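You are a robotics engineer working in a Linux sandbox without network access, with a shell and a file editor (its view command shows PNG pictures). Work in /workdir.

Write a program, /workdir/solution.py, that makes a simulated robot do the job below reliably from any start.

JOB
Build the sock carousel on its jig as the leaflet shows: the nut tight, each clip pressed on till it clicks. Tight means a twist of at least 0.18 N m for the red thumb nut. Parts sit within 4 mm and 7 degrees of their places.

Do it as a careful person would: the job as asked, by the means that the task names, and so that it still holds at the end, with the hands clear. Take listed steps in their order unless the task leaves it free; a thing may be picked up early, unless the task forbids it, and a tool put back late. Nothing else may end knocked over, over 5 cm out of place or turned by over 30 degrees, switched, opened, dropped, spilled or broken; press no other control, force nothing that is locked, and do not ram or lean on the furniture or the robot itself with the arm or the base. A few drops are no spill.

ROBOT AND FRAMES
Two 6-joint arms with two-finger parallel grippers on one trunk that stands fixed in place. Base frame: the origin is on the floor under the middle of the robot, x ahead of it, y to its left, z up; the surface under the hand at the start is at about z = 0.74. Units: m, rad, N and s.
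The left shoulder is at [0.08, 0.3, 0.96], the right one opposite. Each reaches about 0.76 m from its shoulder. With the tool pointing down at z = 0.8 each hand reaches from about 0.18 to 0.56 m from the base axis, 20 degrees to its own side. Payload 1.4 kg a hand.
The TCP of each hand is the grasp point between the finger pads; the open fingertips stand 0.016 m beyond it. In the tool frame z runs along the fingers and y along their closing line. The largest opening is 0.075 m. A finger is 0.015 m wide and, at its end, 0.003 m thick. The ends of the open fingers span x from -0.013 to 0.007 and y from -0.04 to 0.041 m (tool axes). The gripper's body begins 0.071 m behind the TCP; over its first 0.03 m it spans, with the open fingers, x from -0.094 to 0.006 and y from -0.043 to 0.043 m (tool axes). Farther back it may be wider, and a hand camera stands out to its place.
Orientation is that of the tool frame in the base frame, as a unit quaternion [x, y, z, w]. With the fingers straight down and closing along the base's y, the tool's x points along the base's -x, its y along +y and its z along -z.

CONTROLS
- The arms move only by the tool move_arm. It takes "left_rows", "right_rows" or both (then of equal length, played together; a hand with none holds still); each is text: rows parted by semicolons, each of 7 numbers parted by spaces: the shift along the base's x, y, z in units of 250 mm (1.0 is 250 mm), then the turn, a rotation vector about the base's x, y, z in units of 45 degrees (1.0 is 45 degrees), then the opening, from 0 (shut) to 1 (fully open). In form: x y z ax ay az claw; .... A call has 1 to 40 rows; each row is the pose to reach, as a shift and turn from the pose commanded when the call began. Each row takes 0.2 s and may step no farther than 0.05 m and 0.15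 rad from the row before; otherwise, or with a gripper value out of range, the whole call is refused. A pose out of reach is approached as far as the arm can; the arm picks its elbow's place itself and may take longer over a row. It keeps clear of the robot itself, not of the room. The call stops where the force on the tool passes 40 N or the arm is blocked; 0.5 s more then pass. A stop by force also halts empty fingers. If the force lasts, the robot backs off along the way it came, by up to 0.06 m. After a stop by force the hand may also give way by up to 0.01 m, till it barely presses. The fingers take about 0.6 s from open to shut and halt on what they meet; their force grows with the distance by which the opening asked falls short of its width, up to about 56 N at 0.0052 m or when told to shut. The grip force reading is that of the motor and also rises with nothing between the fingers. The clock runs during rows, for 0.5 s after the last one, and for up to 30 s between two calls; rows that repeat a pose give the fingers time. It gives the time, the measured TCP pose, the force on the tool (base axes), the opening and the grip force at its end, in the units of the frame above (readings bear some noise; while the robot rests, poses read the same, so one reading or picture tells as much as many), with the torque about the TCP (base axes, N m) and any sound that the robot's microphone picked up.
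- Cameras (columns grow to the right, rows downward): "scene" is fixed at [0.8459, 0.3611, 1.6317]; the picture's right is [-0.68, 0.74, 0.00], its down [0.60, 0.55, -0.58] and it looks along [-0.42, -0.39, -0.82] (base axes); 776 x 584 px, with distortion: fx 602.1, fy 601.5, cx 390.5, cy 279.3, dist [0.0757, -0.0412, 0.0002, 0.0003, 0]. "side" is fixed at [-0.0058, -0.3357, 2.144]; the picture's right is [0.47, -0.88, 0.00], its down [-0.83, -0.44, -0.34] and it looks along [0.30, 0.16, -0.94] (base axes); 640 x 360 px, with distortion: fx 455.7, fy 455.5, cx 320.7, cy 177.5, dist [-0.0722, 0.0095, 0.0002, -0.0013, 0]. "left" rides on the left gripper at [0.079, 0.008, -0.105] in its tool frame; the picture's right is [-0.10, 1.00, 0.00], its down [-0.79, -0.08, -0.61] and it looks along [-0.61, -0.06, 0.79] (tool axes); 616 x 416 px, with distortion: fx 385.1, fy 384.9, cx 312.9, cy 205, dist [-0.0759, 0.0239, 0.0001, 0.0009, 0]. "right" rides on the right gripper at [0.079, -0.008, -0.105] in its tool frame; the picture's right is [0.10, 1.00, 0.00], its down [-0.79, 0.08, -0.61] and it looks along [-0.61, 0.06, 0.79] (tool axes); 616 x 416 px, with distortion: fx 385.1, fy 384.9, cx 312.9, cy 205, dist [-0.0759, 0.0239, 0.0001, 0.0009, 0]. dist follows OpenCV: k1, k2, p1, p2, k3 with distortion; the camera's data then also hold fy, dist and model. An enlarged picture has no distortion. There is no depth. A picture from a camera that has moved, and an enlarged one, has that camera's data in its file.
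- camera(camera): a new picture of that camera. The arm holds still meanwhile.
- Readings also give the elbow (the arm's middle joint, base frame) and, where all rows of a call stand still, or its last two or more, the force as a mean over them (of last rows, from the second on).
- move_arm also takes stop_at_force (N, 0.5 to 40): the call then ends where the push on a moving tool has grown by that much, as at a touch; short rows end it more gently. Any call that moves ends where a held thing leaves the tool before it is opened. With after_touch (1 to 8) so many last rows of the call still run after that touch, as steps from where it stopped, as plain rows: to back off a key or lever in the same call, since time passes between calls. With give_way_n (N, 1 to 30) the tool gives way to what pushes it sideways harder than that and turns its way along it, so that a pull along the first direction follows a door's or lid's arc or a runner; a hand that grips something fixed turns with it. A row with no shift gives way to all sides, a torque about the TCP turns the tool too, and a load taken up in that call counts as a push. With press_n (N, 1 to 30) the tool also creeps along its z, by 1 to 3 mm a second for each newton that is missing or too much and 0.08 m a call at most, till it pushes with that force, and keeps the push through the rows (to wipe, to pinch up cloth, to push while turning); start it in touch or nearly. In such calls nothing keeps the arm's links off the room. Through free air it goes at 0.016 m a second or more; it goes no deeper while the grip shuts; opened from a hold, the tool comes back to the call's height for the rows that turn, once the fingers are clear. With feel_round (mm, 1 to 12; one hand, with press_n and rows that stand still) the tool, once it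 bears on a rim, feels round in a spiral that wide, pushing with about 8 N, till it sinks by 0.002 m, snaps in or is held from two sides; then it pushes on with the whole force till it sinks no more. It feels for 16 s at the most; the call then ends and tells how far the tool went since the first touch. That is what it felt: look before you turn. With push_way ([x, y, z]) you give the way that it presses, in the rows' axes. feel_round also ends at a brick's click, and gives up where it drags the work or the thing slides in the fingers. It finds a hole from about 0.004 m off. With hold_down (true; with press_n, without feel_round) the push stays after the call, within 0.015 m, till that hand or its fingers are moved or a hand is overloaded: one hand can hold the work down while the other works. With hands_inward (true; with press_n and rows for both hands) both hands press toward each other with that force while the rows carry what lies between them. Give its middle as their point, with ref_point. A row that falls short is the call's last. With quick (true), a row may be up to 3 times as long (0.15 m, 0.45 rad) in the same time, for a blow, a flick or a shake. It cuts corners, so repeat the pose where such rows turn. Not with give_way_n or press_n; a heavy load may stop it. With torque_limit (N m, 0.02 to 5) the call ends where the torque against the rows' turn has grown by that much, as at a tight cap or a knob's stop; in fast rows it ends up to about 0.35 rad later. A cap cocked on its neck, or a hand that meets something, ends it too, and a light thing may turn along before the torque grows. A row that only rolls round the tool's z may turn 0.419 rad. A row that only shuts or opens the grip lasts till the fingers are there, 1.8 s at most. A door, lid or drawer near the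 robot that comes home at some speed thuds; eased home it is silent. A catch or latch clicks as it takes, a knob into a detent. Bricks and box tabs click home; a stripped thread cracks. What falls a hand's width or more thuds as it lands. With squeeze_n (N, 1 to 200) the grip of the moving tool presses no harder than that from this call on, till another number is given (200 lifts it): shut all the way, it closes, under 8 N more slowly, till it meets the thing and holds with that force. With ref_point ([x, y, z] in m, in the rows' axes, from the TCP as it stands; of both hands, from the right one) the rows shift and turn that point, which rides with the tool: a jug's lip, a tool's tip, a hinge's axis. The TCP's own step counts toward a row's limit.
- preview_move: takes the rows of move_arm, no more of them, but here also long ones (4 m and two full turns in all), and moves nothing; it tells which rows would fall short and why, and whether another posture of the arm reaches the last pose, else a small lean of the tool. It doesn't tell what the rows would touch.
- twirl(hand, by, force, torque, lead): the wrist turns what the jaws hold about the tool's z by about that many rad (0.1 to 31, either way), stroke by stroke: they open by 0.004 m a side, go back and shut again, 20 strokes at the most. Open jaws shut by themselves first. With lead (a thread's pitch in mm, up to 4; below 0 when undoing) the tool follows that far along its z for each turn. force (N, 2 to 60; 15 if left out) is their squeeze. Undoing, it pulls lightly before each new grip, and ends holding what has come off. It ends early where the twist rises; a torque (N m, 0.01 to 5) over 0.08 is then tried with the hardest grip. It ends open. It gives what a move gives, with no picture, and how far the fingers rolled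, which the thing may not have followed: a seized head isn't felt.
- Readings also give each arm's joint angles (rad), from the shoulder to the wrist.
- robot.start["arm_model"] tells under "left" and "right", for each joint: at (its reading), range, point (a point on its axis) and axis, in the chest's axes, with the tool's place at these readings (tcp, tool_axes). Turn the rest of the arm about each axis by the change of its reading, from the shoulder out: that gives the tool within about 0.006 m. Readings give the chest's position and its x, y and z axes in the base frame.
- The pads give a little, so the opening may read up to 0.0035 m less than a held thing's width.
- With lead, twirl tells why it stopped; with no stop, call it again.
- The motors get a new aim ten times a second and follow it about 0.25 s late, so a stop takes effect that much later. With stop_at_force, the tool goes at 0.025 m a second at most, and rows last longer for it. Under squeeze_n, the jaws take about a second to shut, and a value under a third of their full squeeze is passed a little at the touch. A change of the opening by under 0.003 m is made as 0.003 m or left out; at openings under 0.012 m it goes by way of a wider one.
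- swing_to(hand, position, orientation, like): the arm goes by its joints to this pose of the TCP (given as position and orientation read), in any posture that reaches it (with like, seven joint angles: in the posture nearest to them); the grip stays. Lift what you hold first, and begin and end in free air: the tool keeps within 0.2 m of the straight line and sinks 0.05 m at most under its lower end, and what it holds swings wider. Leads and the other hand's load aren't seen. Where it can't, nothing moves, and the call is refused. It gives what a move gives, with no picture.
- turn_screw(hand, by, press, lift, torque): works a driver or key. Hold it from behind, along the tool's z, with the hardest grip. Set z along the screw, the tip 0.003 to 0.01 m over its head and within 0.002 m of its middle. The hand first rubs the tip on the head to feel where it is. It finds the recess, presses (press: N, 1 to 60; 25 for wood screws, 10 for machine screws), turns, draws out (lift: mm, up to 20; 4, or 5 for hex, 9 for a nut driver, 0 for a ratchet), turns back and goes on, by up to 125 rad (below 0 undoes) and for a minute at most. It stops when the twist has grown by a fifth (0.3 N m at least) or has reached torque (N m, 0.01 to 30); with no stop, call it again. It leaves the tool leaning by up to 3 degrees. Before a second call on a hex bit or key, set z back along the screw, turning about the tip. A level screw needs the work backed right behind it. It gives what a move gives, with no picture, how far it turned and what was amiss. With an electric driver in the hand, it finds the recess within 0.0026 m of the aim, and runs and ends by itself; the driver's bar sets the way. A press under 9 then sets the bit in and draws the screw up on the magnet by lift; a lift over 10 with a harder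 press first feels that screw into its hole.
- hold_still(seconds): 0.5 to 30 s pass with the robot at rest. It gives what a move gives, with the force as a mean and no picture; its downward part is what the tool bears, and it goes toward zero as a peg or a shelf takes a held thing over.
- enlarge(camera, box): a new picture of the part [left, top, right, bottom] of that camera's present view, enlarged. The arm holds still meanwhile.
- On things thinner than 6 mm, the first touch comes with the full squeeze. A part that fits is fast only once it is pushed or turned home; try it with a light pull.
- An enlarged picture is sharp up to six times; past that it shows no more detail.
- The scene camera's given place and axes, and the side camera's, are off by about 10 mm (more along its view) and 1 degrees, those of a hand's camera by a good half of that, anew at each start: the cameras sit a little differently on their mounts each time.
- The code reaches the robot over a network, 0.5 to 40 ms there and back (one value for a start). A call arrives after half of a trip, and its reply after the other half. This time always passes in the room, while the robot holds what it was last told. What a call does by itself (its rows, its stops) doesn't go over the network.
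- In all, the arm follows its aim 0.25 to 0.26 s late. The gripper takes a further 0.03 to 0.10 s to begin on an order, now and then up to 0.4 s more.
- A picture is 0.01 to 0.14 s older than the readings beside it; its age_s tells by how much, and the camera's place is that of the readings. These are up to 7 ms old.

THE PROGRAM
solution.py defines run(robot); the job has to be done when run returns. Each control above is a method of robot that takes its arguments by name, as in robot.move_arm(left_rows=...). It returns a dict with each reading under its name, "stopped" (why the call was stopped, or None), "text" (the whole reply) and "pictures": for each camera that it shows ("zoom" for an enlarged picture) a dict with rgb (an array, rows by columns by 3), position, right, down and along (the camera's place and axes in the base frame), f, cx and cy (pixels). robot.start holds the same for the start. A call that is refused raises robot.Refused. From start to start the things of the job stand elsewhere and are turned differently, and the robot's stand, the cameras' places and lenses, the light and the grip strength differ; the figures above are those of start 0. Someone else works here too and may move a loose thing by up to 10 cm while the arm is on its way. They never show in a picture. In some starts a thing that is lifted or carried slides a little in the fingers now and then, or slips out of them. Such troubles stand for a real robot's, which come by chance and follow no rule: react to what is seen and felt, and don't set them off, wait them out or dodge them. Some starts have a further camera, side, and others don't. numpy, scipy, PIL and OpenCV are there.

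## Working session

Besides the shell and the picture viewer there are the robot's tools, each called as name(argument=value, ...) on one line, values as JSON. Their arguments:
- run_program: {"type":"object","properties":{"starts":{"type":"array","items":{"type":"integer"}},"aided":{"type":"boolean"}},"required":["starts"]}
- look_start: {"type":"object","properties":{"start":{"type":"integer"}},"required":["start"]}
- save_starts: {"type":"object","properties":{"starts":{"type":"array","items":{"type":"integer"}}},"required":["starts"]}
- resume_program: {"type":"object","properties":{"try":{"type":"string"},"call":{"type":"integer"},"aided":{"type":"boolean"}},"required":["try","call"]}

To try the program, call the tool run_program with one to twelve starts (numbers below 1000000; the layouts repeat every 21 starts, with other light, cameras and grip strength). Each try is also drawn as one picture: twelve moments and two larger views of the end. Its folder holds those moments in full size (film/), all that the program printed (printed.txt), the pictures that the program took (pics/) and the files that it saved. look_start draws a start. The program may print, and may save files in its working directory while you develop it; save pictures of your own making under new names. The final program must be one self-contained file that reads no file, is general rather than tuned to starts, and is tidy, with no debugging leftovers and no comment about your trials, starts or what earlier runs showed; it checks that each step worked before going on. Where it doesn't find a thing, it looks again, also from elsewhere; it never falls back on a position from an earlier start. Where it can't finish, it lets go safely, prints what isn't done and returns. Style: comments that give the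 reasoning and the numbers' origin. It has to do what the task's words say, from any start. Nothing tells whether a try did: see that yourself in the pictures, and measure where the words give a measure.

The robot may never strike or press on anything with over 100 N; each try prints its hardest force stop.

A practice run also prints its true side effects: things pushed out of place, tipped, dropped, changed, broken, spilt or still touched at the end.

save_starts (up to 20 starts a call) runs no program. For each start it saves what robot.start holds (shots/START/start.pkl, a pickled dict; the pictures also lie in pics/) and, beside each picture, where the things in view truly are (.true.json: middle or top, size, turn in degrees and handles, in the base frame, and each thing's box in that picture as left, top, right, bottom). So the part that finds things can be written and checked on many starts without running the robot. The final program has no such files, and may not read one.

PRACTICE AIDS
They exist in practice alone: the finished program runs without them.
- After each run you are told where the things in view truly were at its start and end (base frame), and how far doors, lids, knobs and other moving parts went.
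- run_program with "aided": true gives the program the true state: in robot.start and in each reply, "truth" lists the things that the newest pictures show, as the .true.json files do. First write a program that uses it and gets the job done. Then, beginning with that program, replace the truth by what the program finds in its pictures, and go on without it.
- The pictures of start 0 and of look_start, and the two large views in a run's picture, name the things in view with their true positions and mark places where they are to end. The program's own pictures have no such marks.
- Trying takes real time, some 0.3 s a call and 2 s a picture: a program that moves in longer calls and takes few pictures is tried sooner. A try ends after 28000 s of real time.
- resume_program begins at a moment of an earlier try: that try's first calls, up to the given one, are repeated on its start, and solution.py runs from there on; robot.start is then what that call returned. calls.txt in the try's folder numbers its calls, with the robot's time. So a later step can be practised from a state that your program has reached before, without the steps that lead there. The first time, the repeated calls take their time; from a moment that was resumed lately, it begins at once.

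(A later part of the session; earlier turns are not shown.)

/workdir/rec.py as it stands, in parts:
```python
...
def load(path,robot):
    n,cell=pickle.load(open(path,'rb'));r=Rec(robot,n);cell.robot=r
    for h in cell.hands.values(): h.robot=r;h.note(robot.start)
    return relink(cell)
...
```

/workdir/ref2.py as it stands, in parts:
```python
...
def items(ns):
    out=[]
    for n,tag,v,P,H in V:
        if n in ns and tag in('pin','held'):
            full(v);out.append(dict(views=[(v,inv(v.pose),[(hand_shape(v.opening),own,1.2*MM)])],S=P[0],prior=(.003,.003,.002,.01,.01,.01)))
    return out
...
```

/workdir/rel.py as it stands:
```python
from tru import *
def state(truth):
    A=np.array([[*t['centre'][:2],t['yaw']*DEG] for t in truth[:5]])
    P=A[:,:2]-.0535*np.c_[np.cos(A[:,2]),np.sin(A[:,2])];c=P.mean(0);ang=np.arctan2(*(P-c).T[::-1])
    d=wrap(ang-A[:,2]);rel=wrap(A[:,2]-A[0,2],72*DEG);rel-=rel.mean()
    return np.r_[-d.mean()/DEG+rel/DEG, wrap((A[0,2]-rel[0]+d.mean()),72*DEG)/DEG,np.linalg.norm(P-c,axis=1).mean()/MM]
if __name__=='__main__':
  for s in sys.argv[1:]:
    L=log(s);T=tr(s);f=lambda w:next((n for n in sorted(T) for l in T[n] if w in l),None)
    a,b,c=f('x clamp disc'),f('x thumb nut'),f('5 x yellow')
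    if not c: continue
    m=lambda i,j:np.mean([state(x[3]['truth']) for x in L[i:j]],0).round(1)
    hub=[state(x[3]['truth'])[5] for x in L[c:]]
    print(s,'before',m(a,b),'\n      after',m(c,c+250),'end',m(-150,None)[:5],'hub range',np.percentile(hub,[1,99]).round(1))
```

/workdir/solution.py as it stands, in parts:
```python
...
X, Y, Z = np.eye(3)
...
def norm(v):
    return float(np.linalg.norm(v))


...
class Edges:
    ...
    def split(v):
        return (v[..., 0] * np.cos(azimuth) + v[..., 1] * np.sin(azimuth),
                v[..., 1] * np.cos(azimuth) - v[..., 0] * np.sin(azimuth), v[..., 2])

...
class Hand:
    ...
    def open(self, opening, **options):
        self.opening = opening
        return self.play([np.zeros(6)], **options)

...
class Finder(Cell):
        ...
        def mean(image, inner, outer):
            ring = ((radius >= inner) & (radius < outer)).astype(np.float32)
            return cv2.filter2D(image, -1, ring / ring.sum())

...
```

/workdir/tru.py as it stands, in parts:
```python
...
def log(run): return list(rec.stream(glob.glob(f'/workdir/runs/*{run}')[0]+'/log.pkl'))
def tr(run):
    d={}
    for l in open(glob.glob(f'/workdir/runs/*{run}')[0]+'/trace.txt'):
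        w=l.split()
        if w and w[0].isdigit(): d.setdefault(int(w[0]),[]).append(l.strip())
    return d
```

View /workdir/v/b.png

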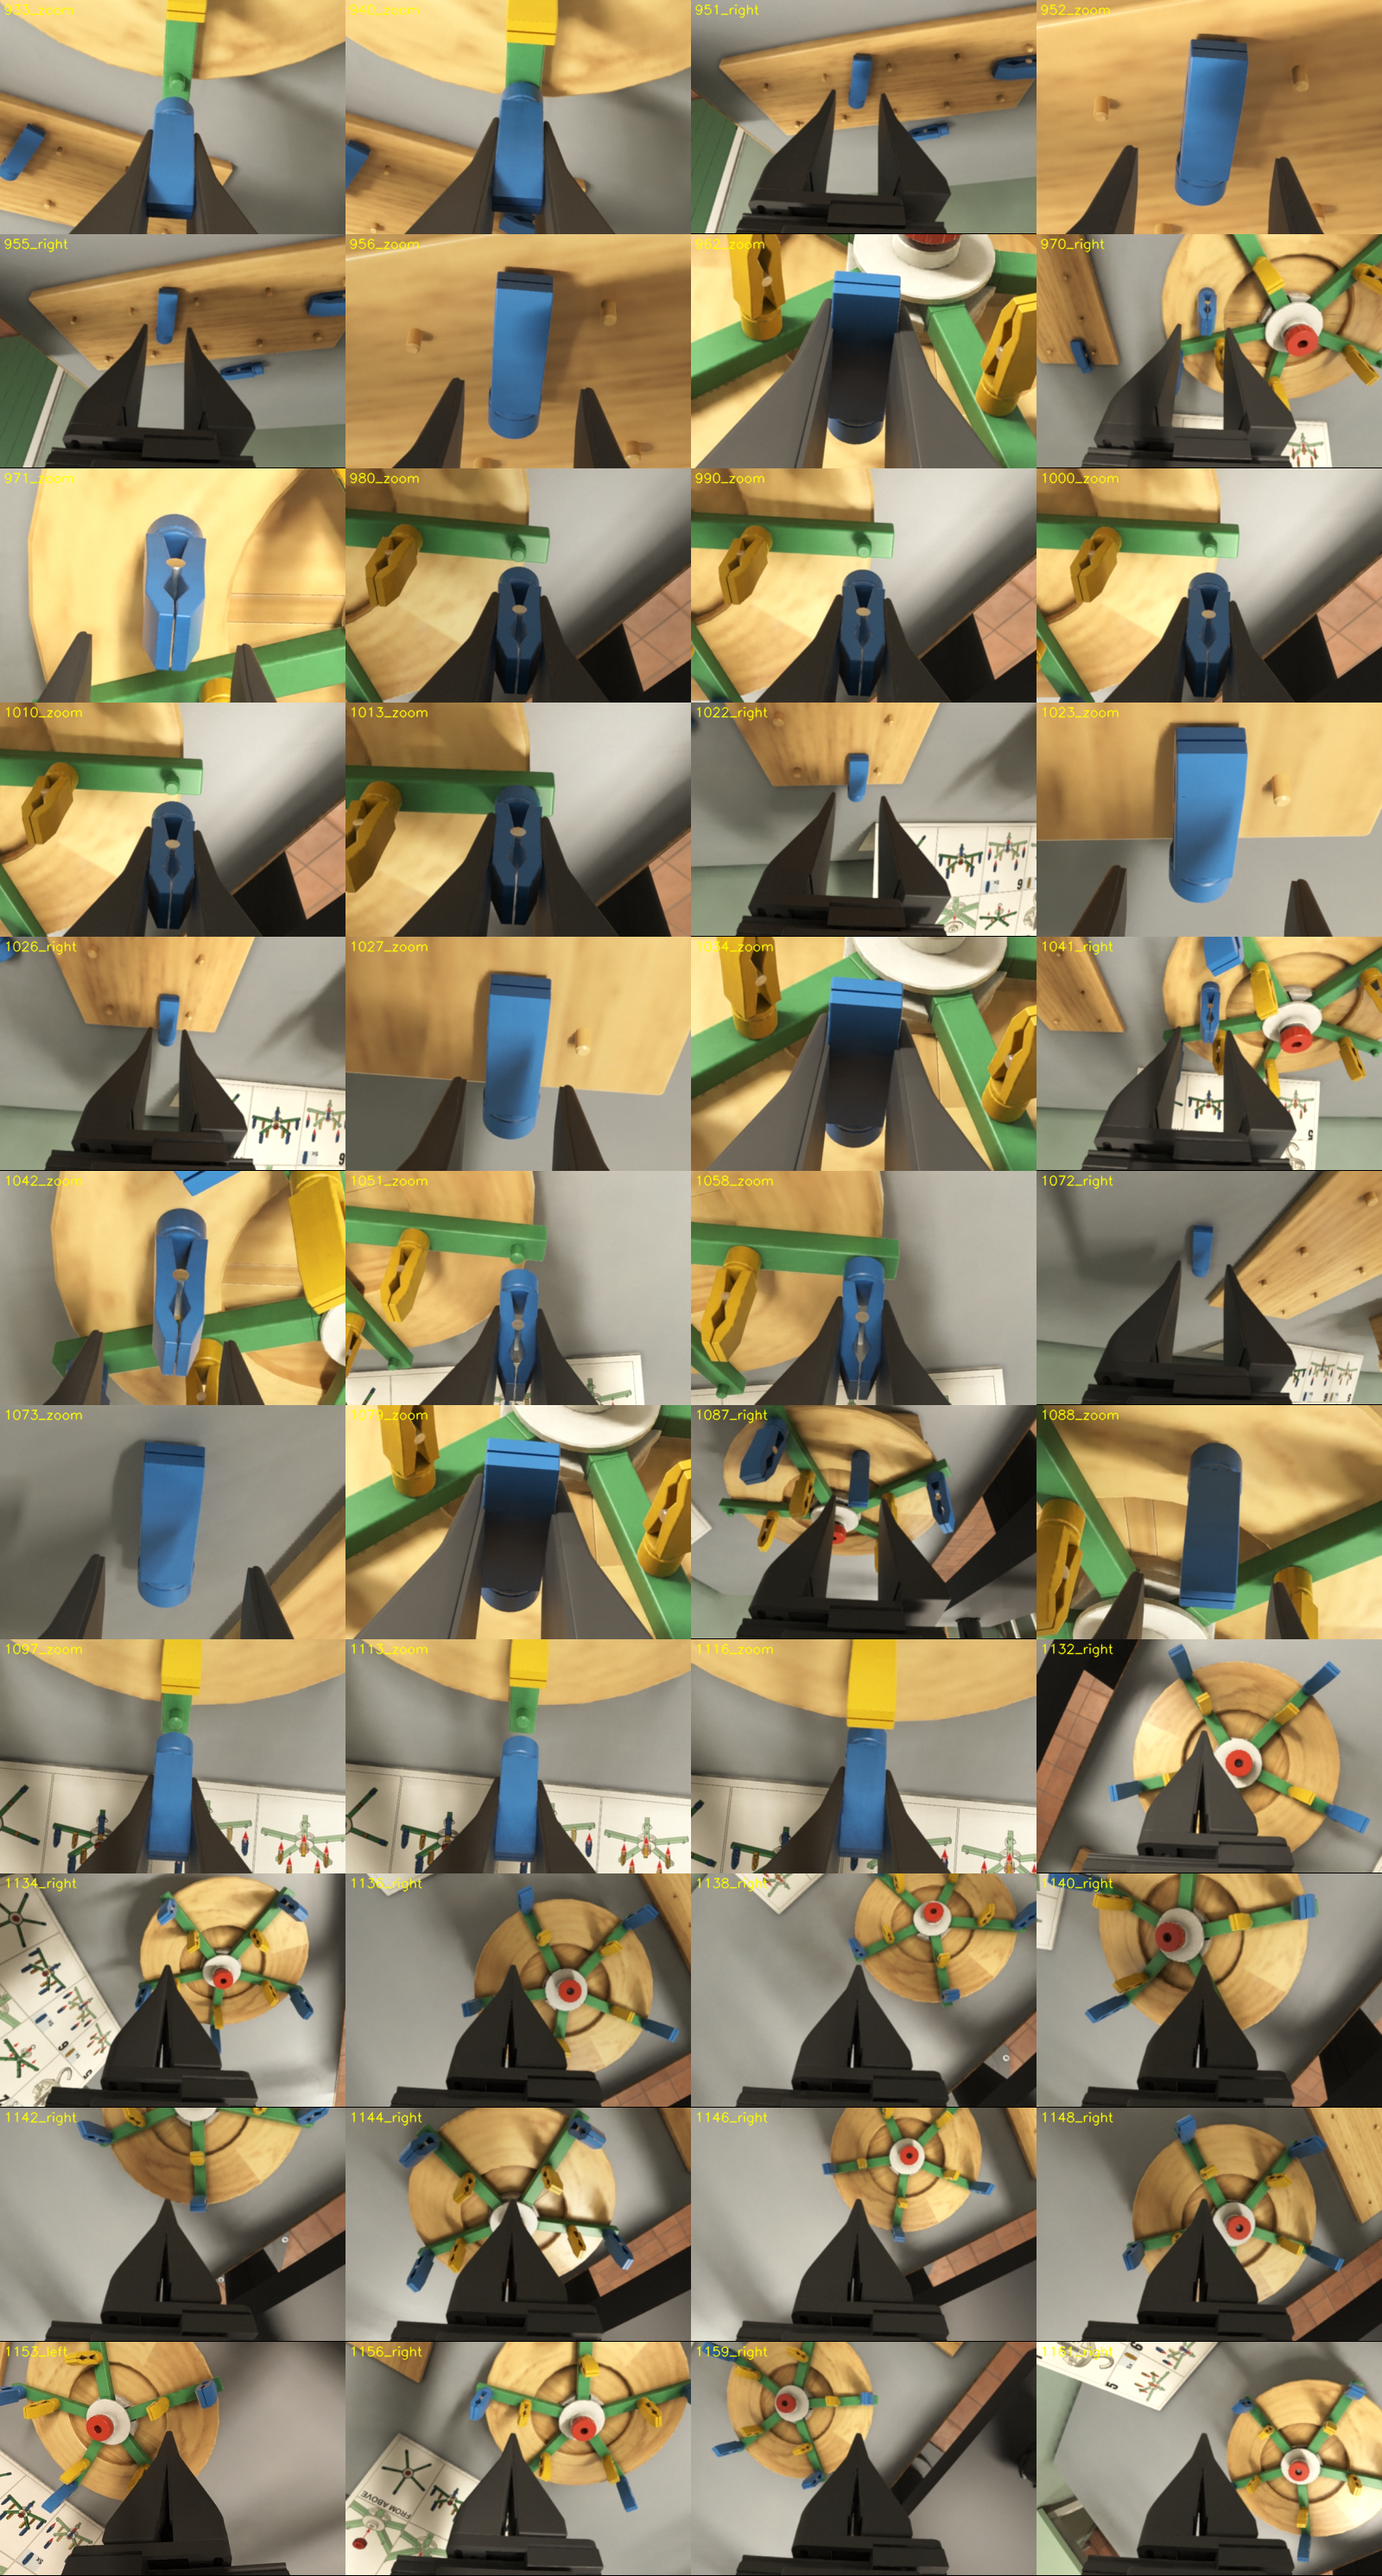

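```bash
cd /workdir && cat > m50.py <<'E'
import numpy as np
D={
700:([(540,-104,-2),(405,-145,-145),(487,-32,73),(488,-173,-72),(406,-57,142)],[(487,-34,-108),(407,-144,-146),(538,-104,176),(408,-58,-38),(487,-171,-72)],[(588,-106,177),(368,-27,-40),(503,-218,107),(366,-173,-145)],(465,-102)),
701:([(356,-196,-142),(437,-222,-72),(354,-107,144),(490,-154,-3),(440,-81,70)],[(436,-220,109),(439,-83,71),(358,-194,39),(356,-108,-36),(487,-154,-2)],[(452,-267,108),(318,-225,35),(457,-36,-110),(316,-78,-36)],(415,-151)),
702:([(437,-71,-74),(356,45,143),(441,69,69),(355,-43,-143),(490,-1,-1)],[(436,-69,-74),(357,-42,37),(440,67,-112),(488,-1,178),(358,44,-37)],[(450,-117,105),(319,74,-37),(458,114,-112),(317,-72,39)],(415,0)),
703:([(490,2,2),(438,-70,-72),(354,-42,-145),(439,70,70),(355,44,143)],[(438,-68,-74),(357,43,-37),(488,2,-178),(356,-41,35),(438,68,-110)],[(315,-69,32),(538,4,-179),(453,-116,-72),(455,115,-109)],(415,1)),
704:([(489,172,71),(488,31,-71),(539,100,-1),(405,57,-143),(405,145,144)],[(488,170,-110),(537,100,178),(407,143,-37),(407,58,37),(487,33,-72)],[(587,99,180),(504,-14,-73),(504,217,-110),(367,28,-144)],(465,101)),
705:([(354,-8,144),(354,-94,-145),(436,-122,-73),(438,19,71),(490,-52,0)],[(488,-52,0),(356,-9,-37),(436,-120,-74),(356,-93,34),(438,16,-107)],[(450,-168,105),(316,20,-37),(315,-122,35),(454,64,-109)],(415,-52)),
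706:([(438,-103,-3),(306,-53,142),(301,-139,-147),(384,-170,-74),(389,-29,71)],[(388,-31,-108),(303,-138,33),(383,-168,106),(436,-103,-3),(307,-54,-39)],[(404,17,-108),(397,-216,-74),(261,-166,-147),(268,-23,-37)],(364,-99)),
707:([(494,68,66),(483,-72,-76),(539,-5,-5),(408,48,139),(401,-37,-149)],[(403,-36,29),(410,47,-43),(493,66,-115),(536,-5,175),(482,-70,104)],[(513,111,-114),(360,-62,30),(372,80,-41),(495,-118,-76)],(464,0)),
708:([(404,146,144),(487,32,-70),(403,59,-144),(539,99,-2),(488,173,71)],[(405,60,-143),(405,144,-36),(487,34,-70),(487,170,-109),(536,100,178)],[(504,-13,-73),(586,98,-2),(365,30,-144),(503,218,-108)],(463,102)),
709:([(436,-222,-74),(356,-105,143),(441,-80,70),(353,-192,-146),(489,-152,-1)],[(487,-152,-1),(440,-82,-110),(435,-219,105),(355,-190,33),(357,-106,-37)],[(457,-35,-111),(318,-76,-37),(537,-154,178),(449,-267,106)],(414,-150))}
w=lambda a,p:(a+p/2)%p-p/2
u=lambda a:np.c_[np.cos(np.radians(a)),np.sin(np.radians(a))]
for s,(A,Y,B,n) in D.items():
    A,Y,B=map(lambda x:np.array(x,float),(A,Y,B))
    P=A[:,:2]-53.5*u(A[:,2]);c=P.mean(0)
    hub=w(np.degrees(np.arctan2(*(P-c).T[::-1])),72).mean()
    def off(X,r,yaw,c):
        k=np.round((np.degrees(np.arctan2(*(X[:,:2]-c).T[::-1]))-yaw)/72)*72+yaw
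        return np.linalg.norm(X[:,:2]-c-r*u(k),axis=1).max().round(1),np.abs(w(X[:,2]-k,180)).max().round(1)
    def onarm(X,d):
        i=[np.linalg.norm(A[:,:2]+d*u(A[:,2])-x[:2],axis=1).argmin() for x in X]
        return np.linalg.norm(A[i,:2]+d*u(A[i,2])-X[:,:2],axis=1).max().round(1),np.abs(w(X[:,2]-A[i,2],180)).max().round(1)
    f=lambda t:'%.1fmm %.0f°'%t
    print(s,'hub yaw %.1f'%hub,'| vs hub: arm',f(off(A,75,hub,c)),'yel',f(off(Y,73,hub,c)),'blue',f(off(B,123,hub,c)),'| on arm: yel',f(onarm(Y,-2)),'blue',f(onarm(B,48)),'| vs yaw 0: arm',f(off(A,75,0,c)),'blue',f(off(B,123,0,c)))
E
python m50.py; grep -n "HUB_STOP =" -B3 -A1 solution.py; grep -n -v -E "(move_arm|camera|enlarge)$" runs/050_start707/calls.txt | head; cat tru.py | head -20; OMP_NUM_THREADS=1 python - <<'E'
import json,glob
for f in sorted(glob.glob('shots/*/pics/000_scene.true.json')+glob.glob('shots/*/000_scene.true.json')):
    s=int(f.split('/')[1])
    if s%21==14:
        d=json.load(open(f));d=d if isinstance(d,list) else d.get('things',d)
        print(s,[t for t in d if 'hub' in str(t) or 'jig' in str(t)][:2])
E
```

```text
700 hub yaw 0.1 | vs hub: arm 2.0mm 2° yel 2.4mm 4° blue 4.0mm 4° | on arm: yel 0.6mm 2° blue 0.7mm 2° | vs yaw 0: arm 1.9mm 2° blue 3.8mm 4°
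701 hub yaw -0.8 | vs hub: arm 3.0mm 3° yel 2.9mm 4° blue 4.7mm 1° | on arm: yel 1.0mm 1° blue 1.1mm 3° | vs yaw 0: arm 3.0mm 3° blue 4.6mm 2°
702 hub yaw -1.1 | vs hub: arm 2.4mm 2° yel 2.4mm 3° blue 3.4mm 4° | on arm: yel 0.5mm 1° blue 1.3mm 2° | vs yaw 0: arm 3.6mm 3° blue 5.6mm 4°
703 hub yaw 0.4 | vs hub: arm 2.3mm 2° yel 2.1mm 2° blue 3.9mm 4° | on arm: yel 0.6mm 2° blue 0.6mm 3° | vs yaw 0: arm 1.9mm 2° blue 3.8mm 4°
704 hub yaw -0.9 | vs hub: arm 2.0mm 2° yel 2.4mm 2° blue 3.9mm 1° | on arm: yel 0.9mm 1° blue 0.7mm 2° | vs yaw 0: arm 1.5mm 1° blue 2.5mm 2°
705 hub yaw -0.2 | vs hub: arm 1.7mm 1° yel 2.0mm 2° blue 2.1mm 3° | on arm: yel 1.3mm 2° blue 0.9mm 2° | vs yaw 0: arm 1.9mm 1° blue 2.6mm 3°
706 hub yaw -3.6 | vs hub: arm 2.6mm 3° yel 2.8mm 4° blue 5.5mm 4° | on arm: yel 0.6mm 1° blue 0.9mm 1° | vs yaw 0: arm 4.5mm 3° blue 6.1mm 3°
707 hub yaw -3.6 | vs hub: arm 2.8mm 2° yel 2.8mm 3° blue 4.9mm 2° | on arm: yel 1.0mm 2° blue 1.0mm 1° | vs yaw 0: arm 7.3mm 6° blue 12.2mm 6°
708 hub yaw -2.2 | vs hub: arm 3.6mm 4° yel 4.1mm 4° blue 7.6mm 2° | on arm: yel 1.4mm 1° blue 1.2mm 3° | vs yaw 0: arm 3.1mm 2° blue 4.2mm 2°
709 hub yaw -2.2 | vs hub: arm 1.6mm 1° yel 1.5mm 1° blue 1.9mm 1° | on arm: yel 1.2mm 1° blue 1.2mm 1° | vs yaw 0: arm 2.9mm 2° blue 4.3mm 3°
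619-SLOT_TURN = 72 * DEG
620-PIN_RADIUS, PIN_TOP, STUD_TOP = 21.0, 9.0, 33.0
621-# How far the hub can turn clockwise in the jig's key.
622:HUB_STOP = -3.5 * DEG
623-
from dev import *
import rec,glob,sys
def log(run): return list(rec.stream(glob.glob(f'/workdir/runs/*{run}')[0]+'/log.pkl'))
def tr(run):
    d={}
    for l in open(glob.glob(f'/workdir/runs/*{run}')[0]+'/trace.txt'):
        w=l.split()
        if w and w[0].isdigit(): d.setdefault(int(w[0]),[]).append(l.strip())
    return d
1022 []
1043 []
1064 []
14 []
```

```bash
cd /workdir && awk '$2>300 && $2<620' runs/050_start707/calls.txt | awk '{printf "%s:%s%s ", $1,$2,substr($4,1,1)}'; echo; ls runs/050_start707/pics/*.png | xargs -n1 basename | sort -n | head -110 | tr '\n' ' '
```

```text
169:300.4m 170:301.5m 171:301.5e 172:308.0m 173:308.9m 174:310.0m 175:310.7m 176:313.4m 177:314.5m 178:317.7m 179:317.7e 180:318.7m 181:319.4m 182:320.9m 183:321.8m 184:322.9m 185:323.6m 186:326.3m 187:330.6m 188:331.8m 189:331.8c 190:332.0e 191:335.0m 192:335.0c 193:335.3e 194:364.9m 195:366.1m 196:368.8m 197:368.8c 198:368.9e 199:370.1m 200:371.4m 201:373.4m 202:374.1m 203:375.2m 204:375.2e 205:384.4m 206:385.9m 207:386.9m 208:387.6m 209:388.9m 210:390.3m 211:392.0m 212:393.1m 213:398.4m 214:399.7m 215:401.8m 216:404.0m 217:404.9m 218:405.8m 219:406.8m 220:409.4m 221:409.4c 222:409.6e 223:413.1m 224:415.6m 225:419.1m 226:419.1c 227:419.4e 228:423.5m 229:426.0m 230:426.0c 231:427.0m 232:429.6m 233:431.3m 234:431.3c 235:433.4m 236:438.0m 237:439.4m 238:439.4c 239:444.1m 240:445.4m 241:450.2m 242:451.9m 243:451.9c 244:455.9m 245:455.9c 246:456.1e 247:462.7m 248:466.6m 249:469.2m 250:469.2c 251:469.3e 252:470.8m 253:472.1m 254:472.8m 255:475.2m 256:476.5m 257:477.6m 258:477.6e 259:484.1m 260:484.8m 261:486.1m 262:487.0m 263:488.3m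 264:489.4m 265:492.6m 266:492.6e 267:493.5m 268:494.9m 269:495.8m 270:496.9m 271:499.4m 272:502.7m 273:502.7c 274:502.8e 275:505.9m 276:507.9m 277:507.9c 278:508.2e 279:508.9m 280:510.4m 281:511.1m 282:511.8m 283:514.5m 284:515.2m 285:516.1m 286:517.0m 287:520.3m 288:525.8m 289:527.1m 290:527.1c 291:527.3e 292:529.6m 293:532.3m 294:532.3c 295:532.6e 296:562.4m 297:563.4m 298:566.0m 299:566.0c 300:566.1e 301:567.3m 302:568.6m 303:570.5m 304:571.7m 305:572.8m 306:572.8e 307:580.1m 308:581.0m 309:581.7m 310:582.8m 311:583.7m 312:586.2m 313:587.3m 314:591.0m 315:591.0e 316:592.2m 317:593.5m 318:594.4m 319:595.5m 320:596.2m 321:599.0m 322:603.3m 323:603.3c 324:603.7e 325:607.0m 326:612.4m 327:614.7m 328:614.7c 329:614.9e 330:615.7m 331:617.0m 332:617.7m 333:619.6m 
000_left.png 000_right.png 000_scene.png 000_side.png 003_scene.png 004_side.png 007_right.png 009_right.png 012_right.png 015_right.png 017_right.png 021_right.png 023_right.png 026_right.png 031_left.png 035_left.png 037_left.png 040_left.png 042_left.png 045_left.png 047_left.png 049_left.png 052_scene.png 053_side.png 057_left.png 062_right.png 066_left.png 068_left.png 070_left.png 074_right.png 076_right.png 080_left.png 084_right.png 086_right.png 090_left.png 092_left.png 096_right.png 099_left.png 103_right.png 107_right.png 108_zoom.png 116_zoom.png 127_left.png 128_zoom.png 141_left.png 142_zoom.png 147_left.png 148_zoom.png 152_left.png 153_zoom.png 160_zoom.png 169_zoom.png 181_right.png 182_zoom.png 185_right.png 186_zoom.png 190_left.png 191_zoom.png 199_zoom.png 208_zoom.png 219_right.png 220_zoom.png 222_right.png 223_zoom.png 228_left.png 229_zoom.png 235_zoom.png 254_left.png 255_zoom.png 259_right.png 260_zoom.png 263_left.png 268_right.png 272_left.png 278_right.png 280_right.png 281_zoom.png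 285_left.png 286_zoom.png 294_zoom.png 302_zoom.png 310_right.png 311_zoom.png 314_right.png 315_zoom.png 327_right.png 328_zoom.png 332_right.png 333_zoom.png 338_left.png 339_zoom.png 345_zoom.png 354_zoom.png 363_right.png 364_zoom.png 368_right.png 369_zoom.png 378_zoom.png 389_left.png 390_zoom.png 398_zoom.png 408_right.png 411_left.png 412_zoom.png 421_zoom.png 428_left.png 431_left.png 432_zoom.png 442_zoom.png 458_zoom.png 
```

```bash
cd /workdir && cat ak.py; cat > hb.py <<'E'
from tru import *
import collections
for d in sorted(glob.glob('runs/038_start*')):
    s=d.split('/')[1];L=log(s);T=tr(s)
    names=collections.Counter(t.get('name') for x in L for t in (x[3].get('truth') or []))
    print(s,len(L),dict(names))
    print([t for t in L[-1][3]['truth']][:2]);break
E
OMP_NUM_THREADS=1 timeout 100 python hb.py; grep -h -E "askew|straight" runs/038_*/trace.txt runs/033_*/trace.txt runs/03[0-2]_*/trace.txt runs/04[0-4]_*/trace.txt | head -90
```

```text
from rel import *
for r in sys.argv[1:]:
  L=log(r);T=tr(r)
  for n,_,_,o in L:
    if any('askew' in l for l in T.get(n,[])) : print(r,n,state(o['truth']).round(1),[t['yaw'] for t in o['truth'][:7]],[l for l in T[n] if 'askew' in l][0][10:])
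038_start102 1091 {'carousel arm': 5455, 'clamp disc': 1091, 'red thumb nut': 1091, 'yellow sock clip': 5455, 'blue sock clip': 4364}
[{'name': 'carousel arm', 'centre': [0.304, -0.14, 0.83], 'size': [0.124, 0.014, 0.02], 'yaw': -146.0, 'tilt': 0, 'foot_top_z': [0.82, 0.84]}, {'name': 'carousel arm', 'centre': [0.385, -0.169, 0.83], 'size': [0.124, 0.014, 0.02], 'yaw': -75.0, 'tilt': 0, 'foot_top_z': [0.82, 0.84]}]
474 askew [-1.3  0.   1.1 -0.7  0.3] [-0.5  1.7 -3.6]
794 askew [-1.1  0.7  1.7 -0.7  0. ] [ 0.   1.9 -3.1]
1067 askew [-1.1 -0.   2.2  0.   0.5] [ 0.3  2.  -2. ]
631 askew [ 0.7 -0.1  0.  -1.1  2.6] [ 0.   0.9 -3.8]
902 askew [ 1.2  0.  -0.2 -1.1  2.4] [ 0.5  0.2 -1.9]
1217 askew [ 1.5 -1.   0.  -1.7  3.8] [ 1.   0.6 -1.9]
1244 askew [ 1.5 -0.8  0.  -2.1  0.1] [ 0.3  0.6 -4.4]
379 askew [ 1.5  1.   0.  -1.1 -0.7] [ 0.  -0.1 -3.1]
793 askew [ 1.   0.7  0.  -0.9 -1. ] [-0.4 -1.6 -3.3]
1103 askew [ 0.6  1.1 -0.8  0.  -1.2] [-0.2 -1.2 -2.3]
376 askew [-0.3 -1.1  0.1  0.   0.1] [ 0. -2. -2.]
635 askew [ 0.3 -0.5  0.9  0.  -0.5] [ 0.4 -1.8 -1.4]
906 askew [ 0.7 -0.   0.7  0.  -1. ] [ 0.6 -1.9 -0.2]
370 askew [ 0.   0.8 -0.5 -0.5  0.6] [ 0.6 -0.7 -3.6]
656 askew [-0.4  0.5 -0.4  0.   0.9] [ 0.2 -0.3 -3.4]
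918 askew [-0.8  1.6 -0.1  0.   1.1] [ 0.5  1.4 -3.3]
494 askew [ 0.   0.8 -1.9  0.6 -0.4] [-0.1  1.4 -2.4]
796 askew [-0.5  0.3 -2.9  0.7  0. ] [-0.1  1.2 -1.6]
1117 askew [-0.2  1.6 -1.8  1.7  0. ] [-0.6  0.6 -2.8]
399 askew [ 0.3  0.   0.9 -3.  -3.5] [ 0.6  1.8 -2.8]
424 askew [ 0.  -0.2  0.5 -2.5  1.7] [-0.3  1.7  2.6]
721 askew [ 0.  -0.5  0.7 -3.2  1.9] [0.5 1.5 2.9]
744 askew [-0.7 -0.8  0.   0.9  1.8] [-0.3  2.   3.1]
1041 askew [-1.2 -1.2  0.   1.   2.7] [0.7 1.5 1.4]
376 askew [ 0.9 -0.5 -0.1  0.   0. ] [-0.3  1.6 -3.1]
641 askew [ 1.2 -0.6 -0.1  0.5  0. ] [ 0.8  1.6 -3.2]
968 askew [ 0.8 -3.8 -2.2  0.   0.4] [ 1.2 -0.7 -1.1]
1001 askew [ 1.1 -0.4 -1.7  0.8  0. ] [0.  1.8 2.8]
374 askew [ 0.5 -1.3  0.1  0.  -0.4] [-1.2  0.9 -2.6]
806 askew [ 1.2 -0.6  0.1  0.  -0.3] [-1.   1.1 -2.5]
1092 askew [ 0.7 -1.6  0.6  0.  -1.1] [-0.5  0.5 -2.3]
417 askew [-0.2  0.3  0.  -1.2  0.2] [-0.1 -0.1 -2.6]
749 askew [ 0.1  0.3 -0.1 -1.9  0. ] [ 0.7 -0.5 -2.2]
1008 askew [ 0.3 -0.   0.  -1.5  1.2] [ 0.7 -1.9 -2.6]
384 askew [-1.7  0.  -1.2  0.7  1.5] [ 0.3 -1.  -3.4]
651 askew [-2.3  0.  -1.6  0.4  1.2] [ 0.6 -1.9 -3.1]
966 askew [-2.6  0.  -0.8  0.7  0.9] [ 1.3 -1.3 -0.8]
501 askew [ 1.6  0.9 -0.9  0.  -0.1] [-0.4  1.3 -2.6]
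833 askew [ 2.3 -1.9 -0.7  1.2  0. ] [ 0.3  1.7 -2. ]
1135 askew [ 2.1 -3.8  0.   1.7 -2.3] [ 1.2 -0.1 -1.2]
1173 askew [ 2.2  0.  -0.7  1.2 -1.7] [-0.5  1.5  2.7]
355 askew [-0.6  1.6  0.  -0.2  0.1] [-0.7 -0.3 -3.2]
679 askew [-0.2  1.6  0.  -0.5  0.1] [ 0.4 -0.5 -3.6]
1006 askew [-0.3  1.5 -0.5  0.   0. ] [ 1.5 -0.6 -3. ]
363 askew [-0.9 -1.2  0.2  0.   1.1] [ 0.1  1.9 -3.4]
658 askew [ 0.  -1.6 -0.1  0.9  1.7] [ 0.1  2.  -3.5]
944 askew [ 0.  -1.5 -0.4  0.7  1.7] [-0.3  1.6 -2.1]
354 askew [ 1.7  1.5  0.  -1.  -2.6] [-0.2  0.7 -2.4]
705 askew [ 1.1  1.4  0.  -1.  -3.4] [ 0.5  1.1 -2.2]
740 askew [ 0.8 -1.   0.  -0.9  0.1] [-0.2  1.3  3.1]
1052 askew [ 0.9 -1.  -0.9  0.   1. ] [0.8 1.1 0.7]
376 askew [ 0.  -0.7 -0.   1.7  1.6] [ 0.5  0.1 -4.2]
631 askew [-0.2 -1.3  0.   2.   3.2] [-0.6  1.  -3.9]
656 askew [ 0.  -1.2 -0.   2.1  1. ] [-0.6  1.6 -4.8]
972 askew [-1.  -2.   0.   2.5  1.3] [-0.4  0.1 -2.4]
414 askew [-0.4 -1.7  0.   1.8  0. ] [ 0.2  1.  -2.6]
664 askew [-1.1 -2.   0.   2.   0.2] [-0.4  1.7 -3.4]
977 askew [-1.3 -1.   0.5  2.5  0. ] [ 0.3  0.8 -1.8]
504 askew [ 2.4 -0.9  3.8 -2.5  0. ] [ 0.   0.1 -2.9]
529 askew [ 1.1 -2.3  0.  -2.6  0. ] [-0.   1.8 -3.5]
803 askew [ 1.6 -1.9  0.3 -2.2  0. ] [ 0.7  0.5 -3.4]
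1091 askew [ 2.3 -3.6  0.9 -1.9  0. ] [ 0.   0.6 -2.1]
1115 askew [ 0.3  0.7  0.  -3.3 -1.4] [0.4 0.7 3.6]
1147 askew [ 1.4  0.9  0.  -3.  -1.1] [0.2 2.  3.9]
480 askew [-0.5  0.   0.6 -0.1  1.4] [-0.6  0.1 -4.1]
770 askew [-0.4 -0.3  1.   0.   1.7] [-0.3 -2.  -3.5]
1062 askew [-0.4  0.   1.  -0.4  2.6] [ 0.2 -2.  -3.6]
683 askew [ 1.1 -0.2 -0.6  0.   1.7] [ 0.1  1.3 -3.5]
989 askew [ 1.3  0.  -0.5 -0.5  1.3] [ 1.   1.5 -2.6]
1285 askew [ 0.5 -0.5  0.  -1.2  2.4] [ 1.5  0.9 -0.9]
525 askew [ 0.2  0.  -0.3  0.4 -0.4] [-0.4 -2.  -5.2]
850 askew [ 0.3 -1.2  0.   0.7 -0.8] [-1.  -1.2 -3.5]
1180 askew [-0.6 -1.4  1.8  1.6  0. ] [ 1.3 -1.4 -2.7]
383 askew [-0.4  1.4  0.3  0.  -1.7] [ 0.9 -1.3 -1.6]
671 askew [-0.8  2.   0.   0.4 -1.1] [ 0.4  0.9 -1.9]
434 askew [ 0.  -1.2  0.6  0.3 -2.1] [-0.5  1.1 -3.1]
694 askew [ 0.  -0.9  1.5  1.2 -0.5] [-0.2  0.7 -3.7]
1365 askew [-2.   0.   0.3  1.  -3.2] [ 0.8  1.2 -0.9]
1392 askew [-2.1  0.   0.4  1.1 -1.6] [-0.2  0.9  2.1]
508 askew [ 0.6 -0.7  0.  -0.8  1.4] [-0.2  0.8 -3.6]
832 askew [ 0.7 -2.2  0.  -0.8  1.1] [ 0.8 -1.8 -2.2]
1132 askew [ 0.  -3.5  0.1 -1.3  1.4] [ 1.1 -1.6 -0.6]
1163 askew [ 0.   2.8 -0.  -1.4  1.3] [ 0.1 -0.2  2.4]
1024 askew [-3.3 -2.9  2.3  0.   1.6]
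1054 askew [ 0.  -3.1  3.6 -0.3  2.9]
1073 askew [-2.7 -3.1  0.   3.1  6.3]
1104 askew [-3.4 -3.1  0.   3.1  0. ]
1024 askew [ 1.3 -0.9  0.   5.  -1.9] [-1.2 -1.6  0.5]
1051 askew [-3.  -2.1  0.7  5.3  0. ] [-1.2 -1.6 -3.4]
1078 askew [-3.7 -3.1  0.5  5.1  0. ] [-1.2 -1.6 -3.3]
```

```bash
cd /workdir && OMP_NUM_THREADS=1 timeout 200 python rel.py $(ls runs | grep '^038_'); sed -n '/def swung/,/^    def /p' solution.py; sed -n '2586,2640p;2900,2959p' solution.py
```

```text
038_start102 before [-3.4 -2.4 -3.4 -2.4 -3.4 -0.6 20.7] 
      after [-0.  -1.1 -0.   1.  -1.  -3.  20.8] end [-0.8 -2.1 -0.4  0.9 -1.1] hub range [-3.5 -0.2]
038_start126 before [-4.6 -5.  -4.8 -5.6 -5.2  1.6 20.8] 
      after [-1.5 -1.   1.8 -0.  -0.5 -2.5 20.8] end [-2.8 -1.3  1.6  0.5 -0.5] hub range [-4.6 -0.8]
038_start53 before [-4.  -5.  -3.  -3.  -4.   0.  20.6] 
      after [-0.3 -1.4 -1.1  1.   0.8 -2.5 20.6] end [-1.  -0.3 -1.   0.   1. ] hub range [-3.9 -0.9]
038_start54 before [-5.5 -4.5 -4.5 -5.5 -5.2  1.5 20.1] 
      after [-0.2  0.8  1.2  0.8  0.8 -2.8 20.8] end [-0.4  0.6  1.3  0.1  0.3] hub range [-3.8 -0.2]
038_start55 before [-4.1 -4.1 -4.1 -4.1 -3.1  0.1 20.6] 
      after [-1.4 -1.4 -0.9 -0.4 -0.4 -2.6 20.6] end [-1.2 -1.2 -1.1  0.4  0.5] hub range [-4.  -1.7]
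038_start56 before [-5.3 -5.3 -5.3 -4.3 -4.3  1.3 20.8] 
      after [ 1.6  1.3 -1.2  0.8  1.  -2.8 20.9] end [ 1.3  1.4 -1.9 -1.6  0.3] hub range [-3.9 -1.1]
038_start57 before [-2.5 -3.4 -2.4 -3.4 -3.2 -0.6 20.4] 
      after [-3.1 -0.9  0.1  1.4  0.1  2.9 20.9] end [ 0.5 -0.8 -0.5  1.8  0.1] hub range [2.  3.5]
038_start61 before [-2.7 -3.5 -3.5 -3.5 -4.5 -0.5 21. ] 
      after [ 0.2  0.2  0.6 -0.8 -0.8 -3.2 20.9] end [ 0.2  0.8  1.2 -1.5 -1.4] hub range [-3.8  2.3]
038_start64 before [ -3.3  -3.3  -3.3  -3.3  -4.3 -26.7  20.7] 
      after [ -0.5  -0.5   0.2  -1.8  -0.8 -29.2  21. ] end [-0.8 -0.1  0.2 -1.8 -0.8] hub range [-29.8 -28.3]
038_start65 before [-3.6 -3.6 -3.6 -3.6 -2.6 -0.4 20.3] 
      after [-0.5  1.1  0.9  1.4  1.4 -3.4 21.1] end [-0.8  1.2  2.1  1.2  1.2] hub range [-4.5 -2.2]
038_start73 before [-3.5 -2.5 -3.5 -3.5 -3.5 -0.5 20.9] 
      after [-1.8  1.4  0.2 -2.2 -0.6 -3.4 20.8] end [-2.   0.7  0.2 -2.3 -0.3] hub range [-4.5 -0.7]
038_start87 before [-3.5 -5.5 -4.5 -3.5 -3.5  0.5 20.2] 
      after [ 2.4 -0.6  0.7  0.6  0.5 -3.4 20.8] end [ 2.9 -0.1  1.8 -2.1 -1.1] hub range [-5.  2.]
    def swung(self, view, arm):
        """An arm's slot, and its place turned about the pin so as to fit a picture best."""
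        slot = min(self.slots(), key=lambda slot: norm(slot[:3, 3] - arm.place[:3, 3]))
        target = view, ARM.shape, lambda x: inv(view.pose) @ slot @ shift(*x[:2]) @ turn(Z, x[2]), self.blockers(view, [arm])
        swing = search_edges([target], grid_of([0], np.arange(-3, 4) * MM, np.arange(-16, 16.1, 0.8) * DEG), 1.5 * MM)
        x, _, _ = fit_edges([target], [0.7 * MM, 1.5 * MM, 10 * DEG], view.reaches(arm.middle, (2, 1.5)), 3.0, swing)
        return slot, slot @ shift(*x[:2]) @ turn(Z, x[2])

    def check_arms(self, arms):

    def choose_arm(self):
        """The wrist can't turn every arm to every slot, so all are matched before one is taken."""
        if fallen := [arm for arm in self.loose(ARM) if ARM.fallen(arm.place)]:
            return cheapest((self.plan_righting(arm) for arm in fallen), np.inf)
        # An arm goes on head first: the push on the pin tips it in the fingers, and its tail would land on the rim.
        slots = [slot @ turn(Y, -2.5 * DEG) for slot in self.vacant(ARM, self.slots())]
        plans = [[self.plan(arm, arm.place, [slot]) for slot in slots] for arm in self.loose(ARM)]
        costs = np.array([[plan.cost if plan else 9.0 for plan in row] for row in plans])
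        # One that has come to lie on the jig is in the way of the rest.
        costs -= 10 * np.array([[self.on_jig(arm.middle)] for arm in self.loose(ARM)])
        i, j = min(zip(*linear_sum_assignment(costs)), key=lambda pair: costs[pair])
        return plans[i][j] or cheapest((self.plan_for(arm, slots) for arm in self.loose(ARM)), np.inf)

    def swung(self, view, arm):
        """An arm's slot, and its place turned about the pin so as to fit a picture best."""
        slot = min(self.slots(), key=lambda slot: norm(slot[:3, 3] - arm.place[:3, 3]))
        target = view, ARM.shape, lambda x: inv(view.pose) @ slot @ shift(*x[:2]) @ turn(Z, x[2]), self.blockers(view, [arm])
        swing = search_edges([target], grid_of([0], np.arange(-3, 4) * MM, np.arange(-16, 16.1, 0.8) * DEG), 1.5 * MM)
        x, _, _ = fit_edges([target], [0.7 * MM, 1.5 * MM, 10 * DEG], view.reaches(arm.middle, (2, 1.5)), 3.0, swing)
        return slot, slot @ shift(*x[:2]) @ turn(Z, x[2])

    def check_arms(self, arms):
        """Measures where arms sit. One that isn't on its pin, in its slot, counts as loose again."""
        for arm, view in self.views_of(arms):
            slot, guess = self.swung(view, arm)
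            arm.place, score = self.fit_part(view, ARM, guess, [3 * MM, 3 * MM, 0.1 * MM, 0.05 * DEG, 0.05 * DEG, 4 * DEG],
                                             view.reaches(arm.middle, (2.5, 2, 1.5)), [arm], True)
            off, (_, colour) = gap(slot, arm.place), self.colour_share(view, ARM, arm.place)
            # The hub has about 2 mm of play in the jig, and the hole 0.7 mm on its pin.
            if norm(off[:3]) > 4.5 * MM or abs(off[5]) > 6 * DEG or colour < 0.5 and score < 0.3:
                arm.fitted, arm.sharp = False, 0.0
                self.observe(view)

    def fit_arm(self):
        plan = self.fetch(ARM, self.choose_arm)
        self.finish(plan, self.seat(plan, PIN_TOP * MM, PIN_TOP * MM))
        self.check_arms(self.fitted(ARM) if len(self.fitted(ARM)) == ARM.count else [plan.part])
        if not plan.part.fitted:
            raise Trouble("an arm doesn't sit right")

    def on_stud(self, height):
        return [self.hub @ turn(Z, a * DEG) @ shift(z=height * MM) for a in range(0, 360, 15)]

    def fit_disc(self):
        plan = self.fetch(DISC, lambda: self.plan_for(self.loose(DISC)[0], self.on_stud(HEAD_TOP)))
        entry = (STUD_TOP - HEAD_TOP) * MM
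        self.finish(plan, self.seat(plan, entry, entry))

    # ------------------------------------------------------------ the nut

    def roll(self, hand, nut, grasp, start, end, sink=0.0, **options):
        """Turns the hand about the nut's axis between two angles, going down by sink."""
        shares = np.linspace(0, 1, int(abs(end - start) / 0.13) + 2)
        return hand.trace_path([nut @ shift(z=-s * sink) @ turn(Z, start + s * (end - start)) @ grasp for s in shares], **options)
        for clip in missing:
            self.parts.remove(clip)
            self.last_seen = clip.middle
        self.checked = True
        if missing:
            raise Trouble("a clip has come off its peg")

    # ------------------------------------------------------------ the whole job

    def steps_left(self):
        """What remains of the leaflet's steps, in their order: each one's words and its method."""
        methods = [self.fit_arm, self.fit_disc, self.fit_nut] + [functools.partial(self.fit_clip, kind) for kind in CLIPS]
        steps = [] if self.prepared else [("find the parts", self.prepare)]
        for kind, method in zip(KINDS, methods):
            if missing := kind.count - len(self.fitted(kind)):
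                steps.append((f"fit {missing} x {kind.name}", method))
            if kind is NUT and not self.tight:
                steps.append(("tighten the nut", self.tighten_nut))
        # The work is checked once the nut is tight, and after each set of clips.
        if self.tight and not self.checked and all(len(self.fitted(kind)) in (0, kind.count) for kind in CLIPS):
            steps.insert(0, ("check the arms and clips", self.check_work))
        return steps

    def venture(self, action):
        """Runs an action with empty hands. Tells and returns what went wrong, if anything did; the pose with which it did is then shunned."""
        try:
            self.attempt = None
            self.recover()
            action()
            return None
        except (Trouble, ValueError, self.robot.Refused) as trouble:
            print("Setback:", trouble)
            self.shunned += [self.attempt] if self.attempt else []
            return trouble

    def build(self):
        """Takes the steps one by one, and gives up after ten failures in a row."""
        troubles = 0
        while steps := self.steps_left():
            trouble = self.venture(steps[0][1])
            troubles = troubles + 1 if trouble else 0
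            if troubles == 10:
                raise trouble

    def leave(self):
        """Lets go of whatever is held, and takes the hands clear."""
        for action in [self.recover] + [functools.partial(self.travel, hand, self.PARKED) for hand in self.hands.values()]:
            with contextlib.suppress(Trouble, ValueError, self.robot.Refused):
                action()


def run(robot):
    builder = Builder(robot)
    try:
        builder.build()
    except (Trouble, Lacking, ValueError, robot.Refused) as reason:
        print("Stopped:", reason)
    builder.leave()
    undone = [words for words, _ in builder.steps_left()] + ["bring an arm within 7 degrees of its place"] * bool(builder.skew > 7 * DEG)
    print("Not done: " + "; ".join(undone) if undone else "The carousel is built.")
```

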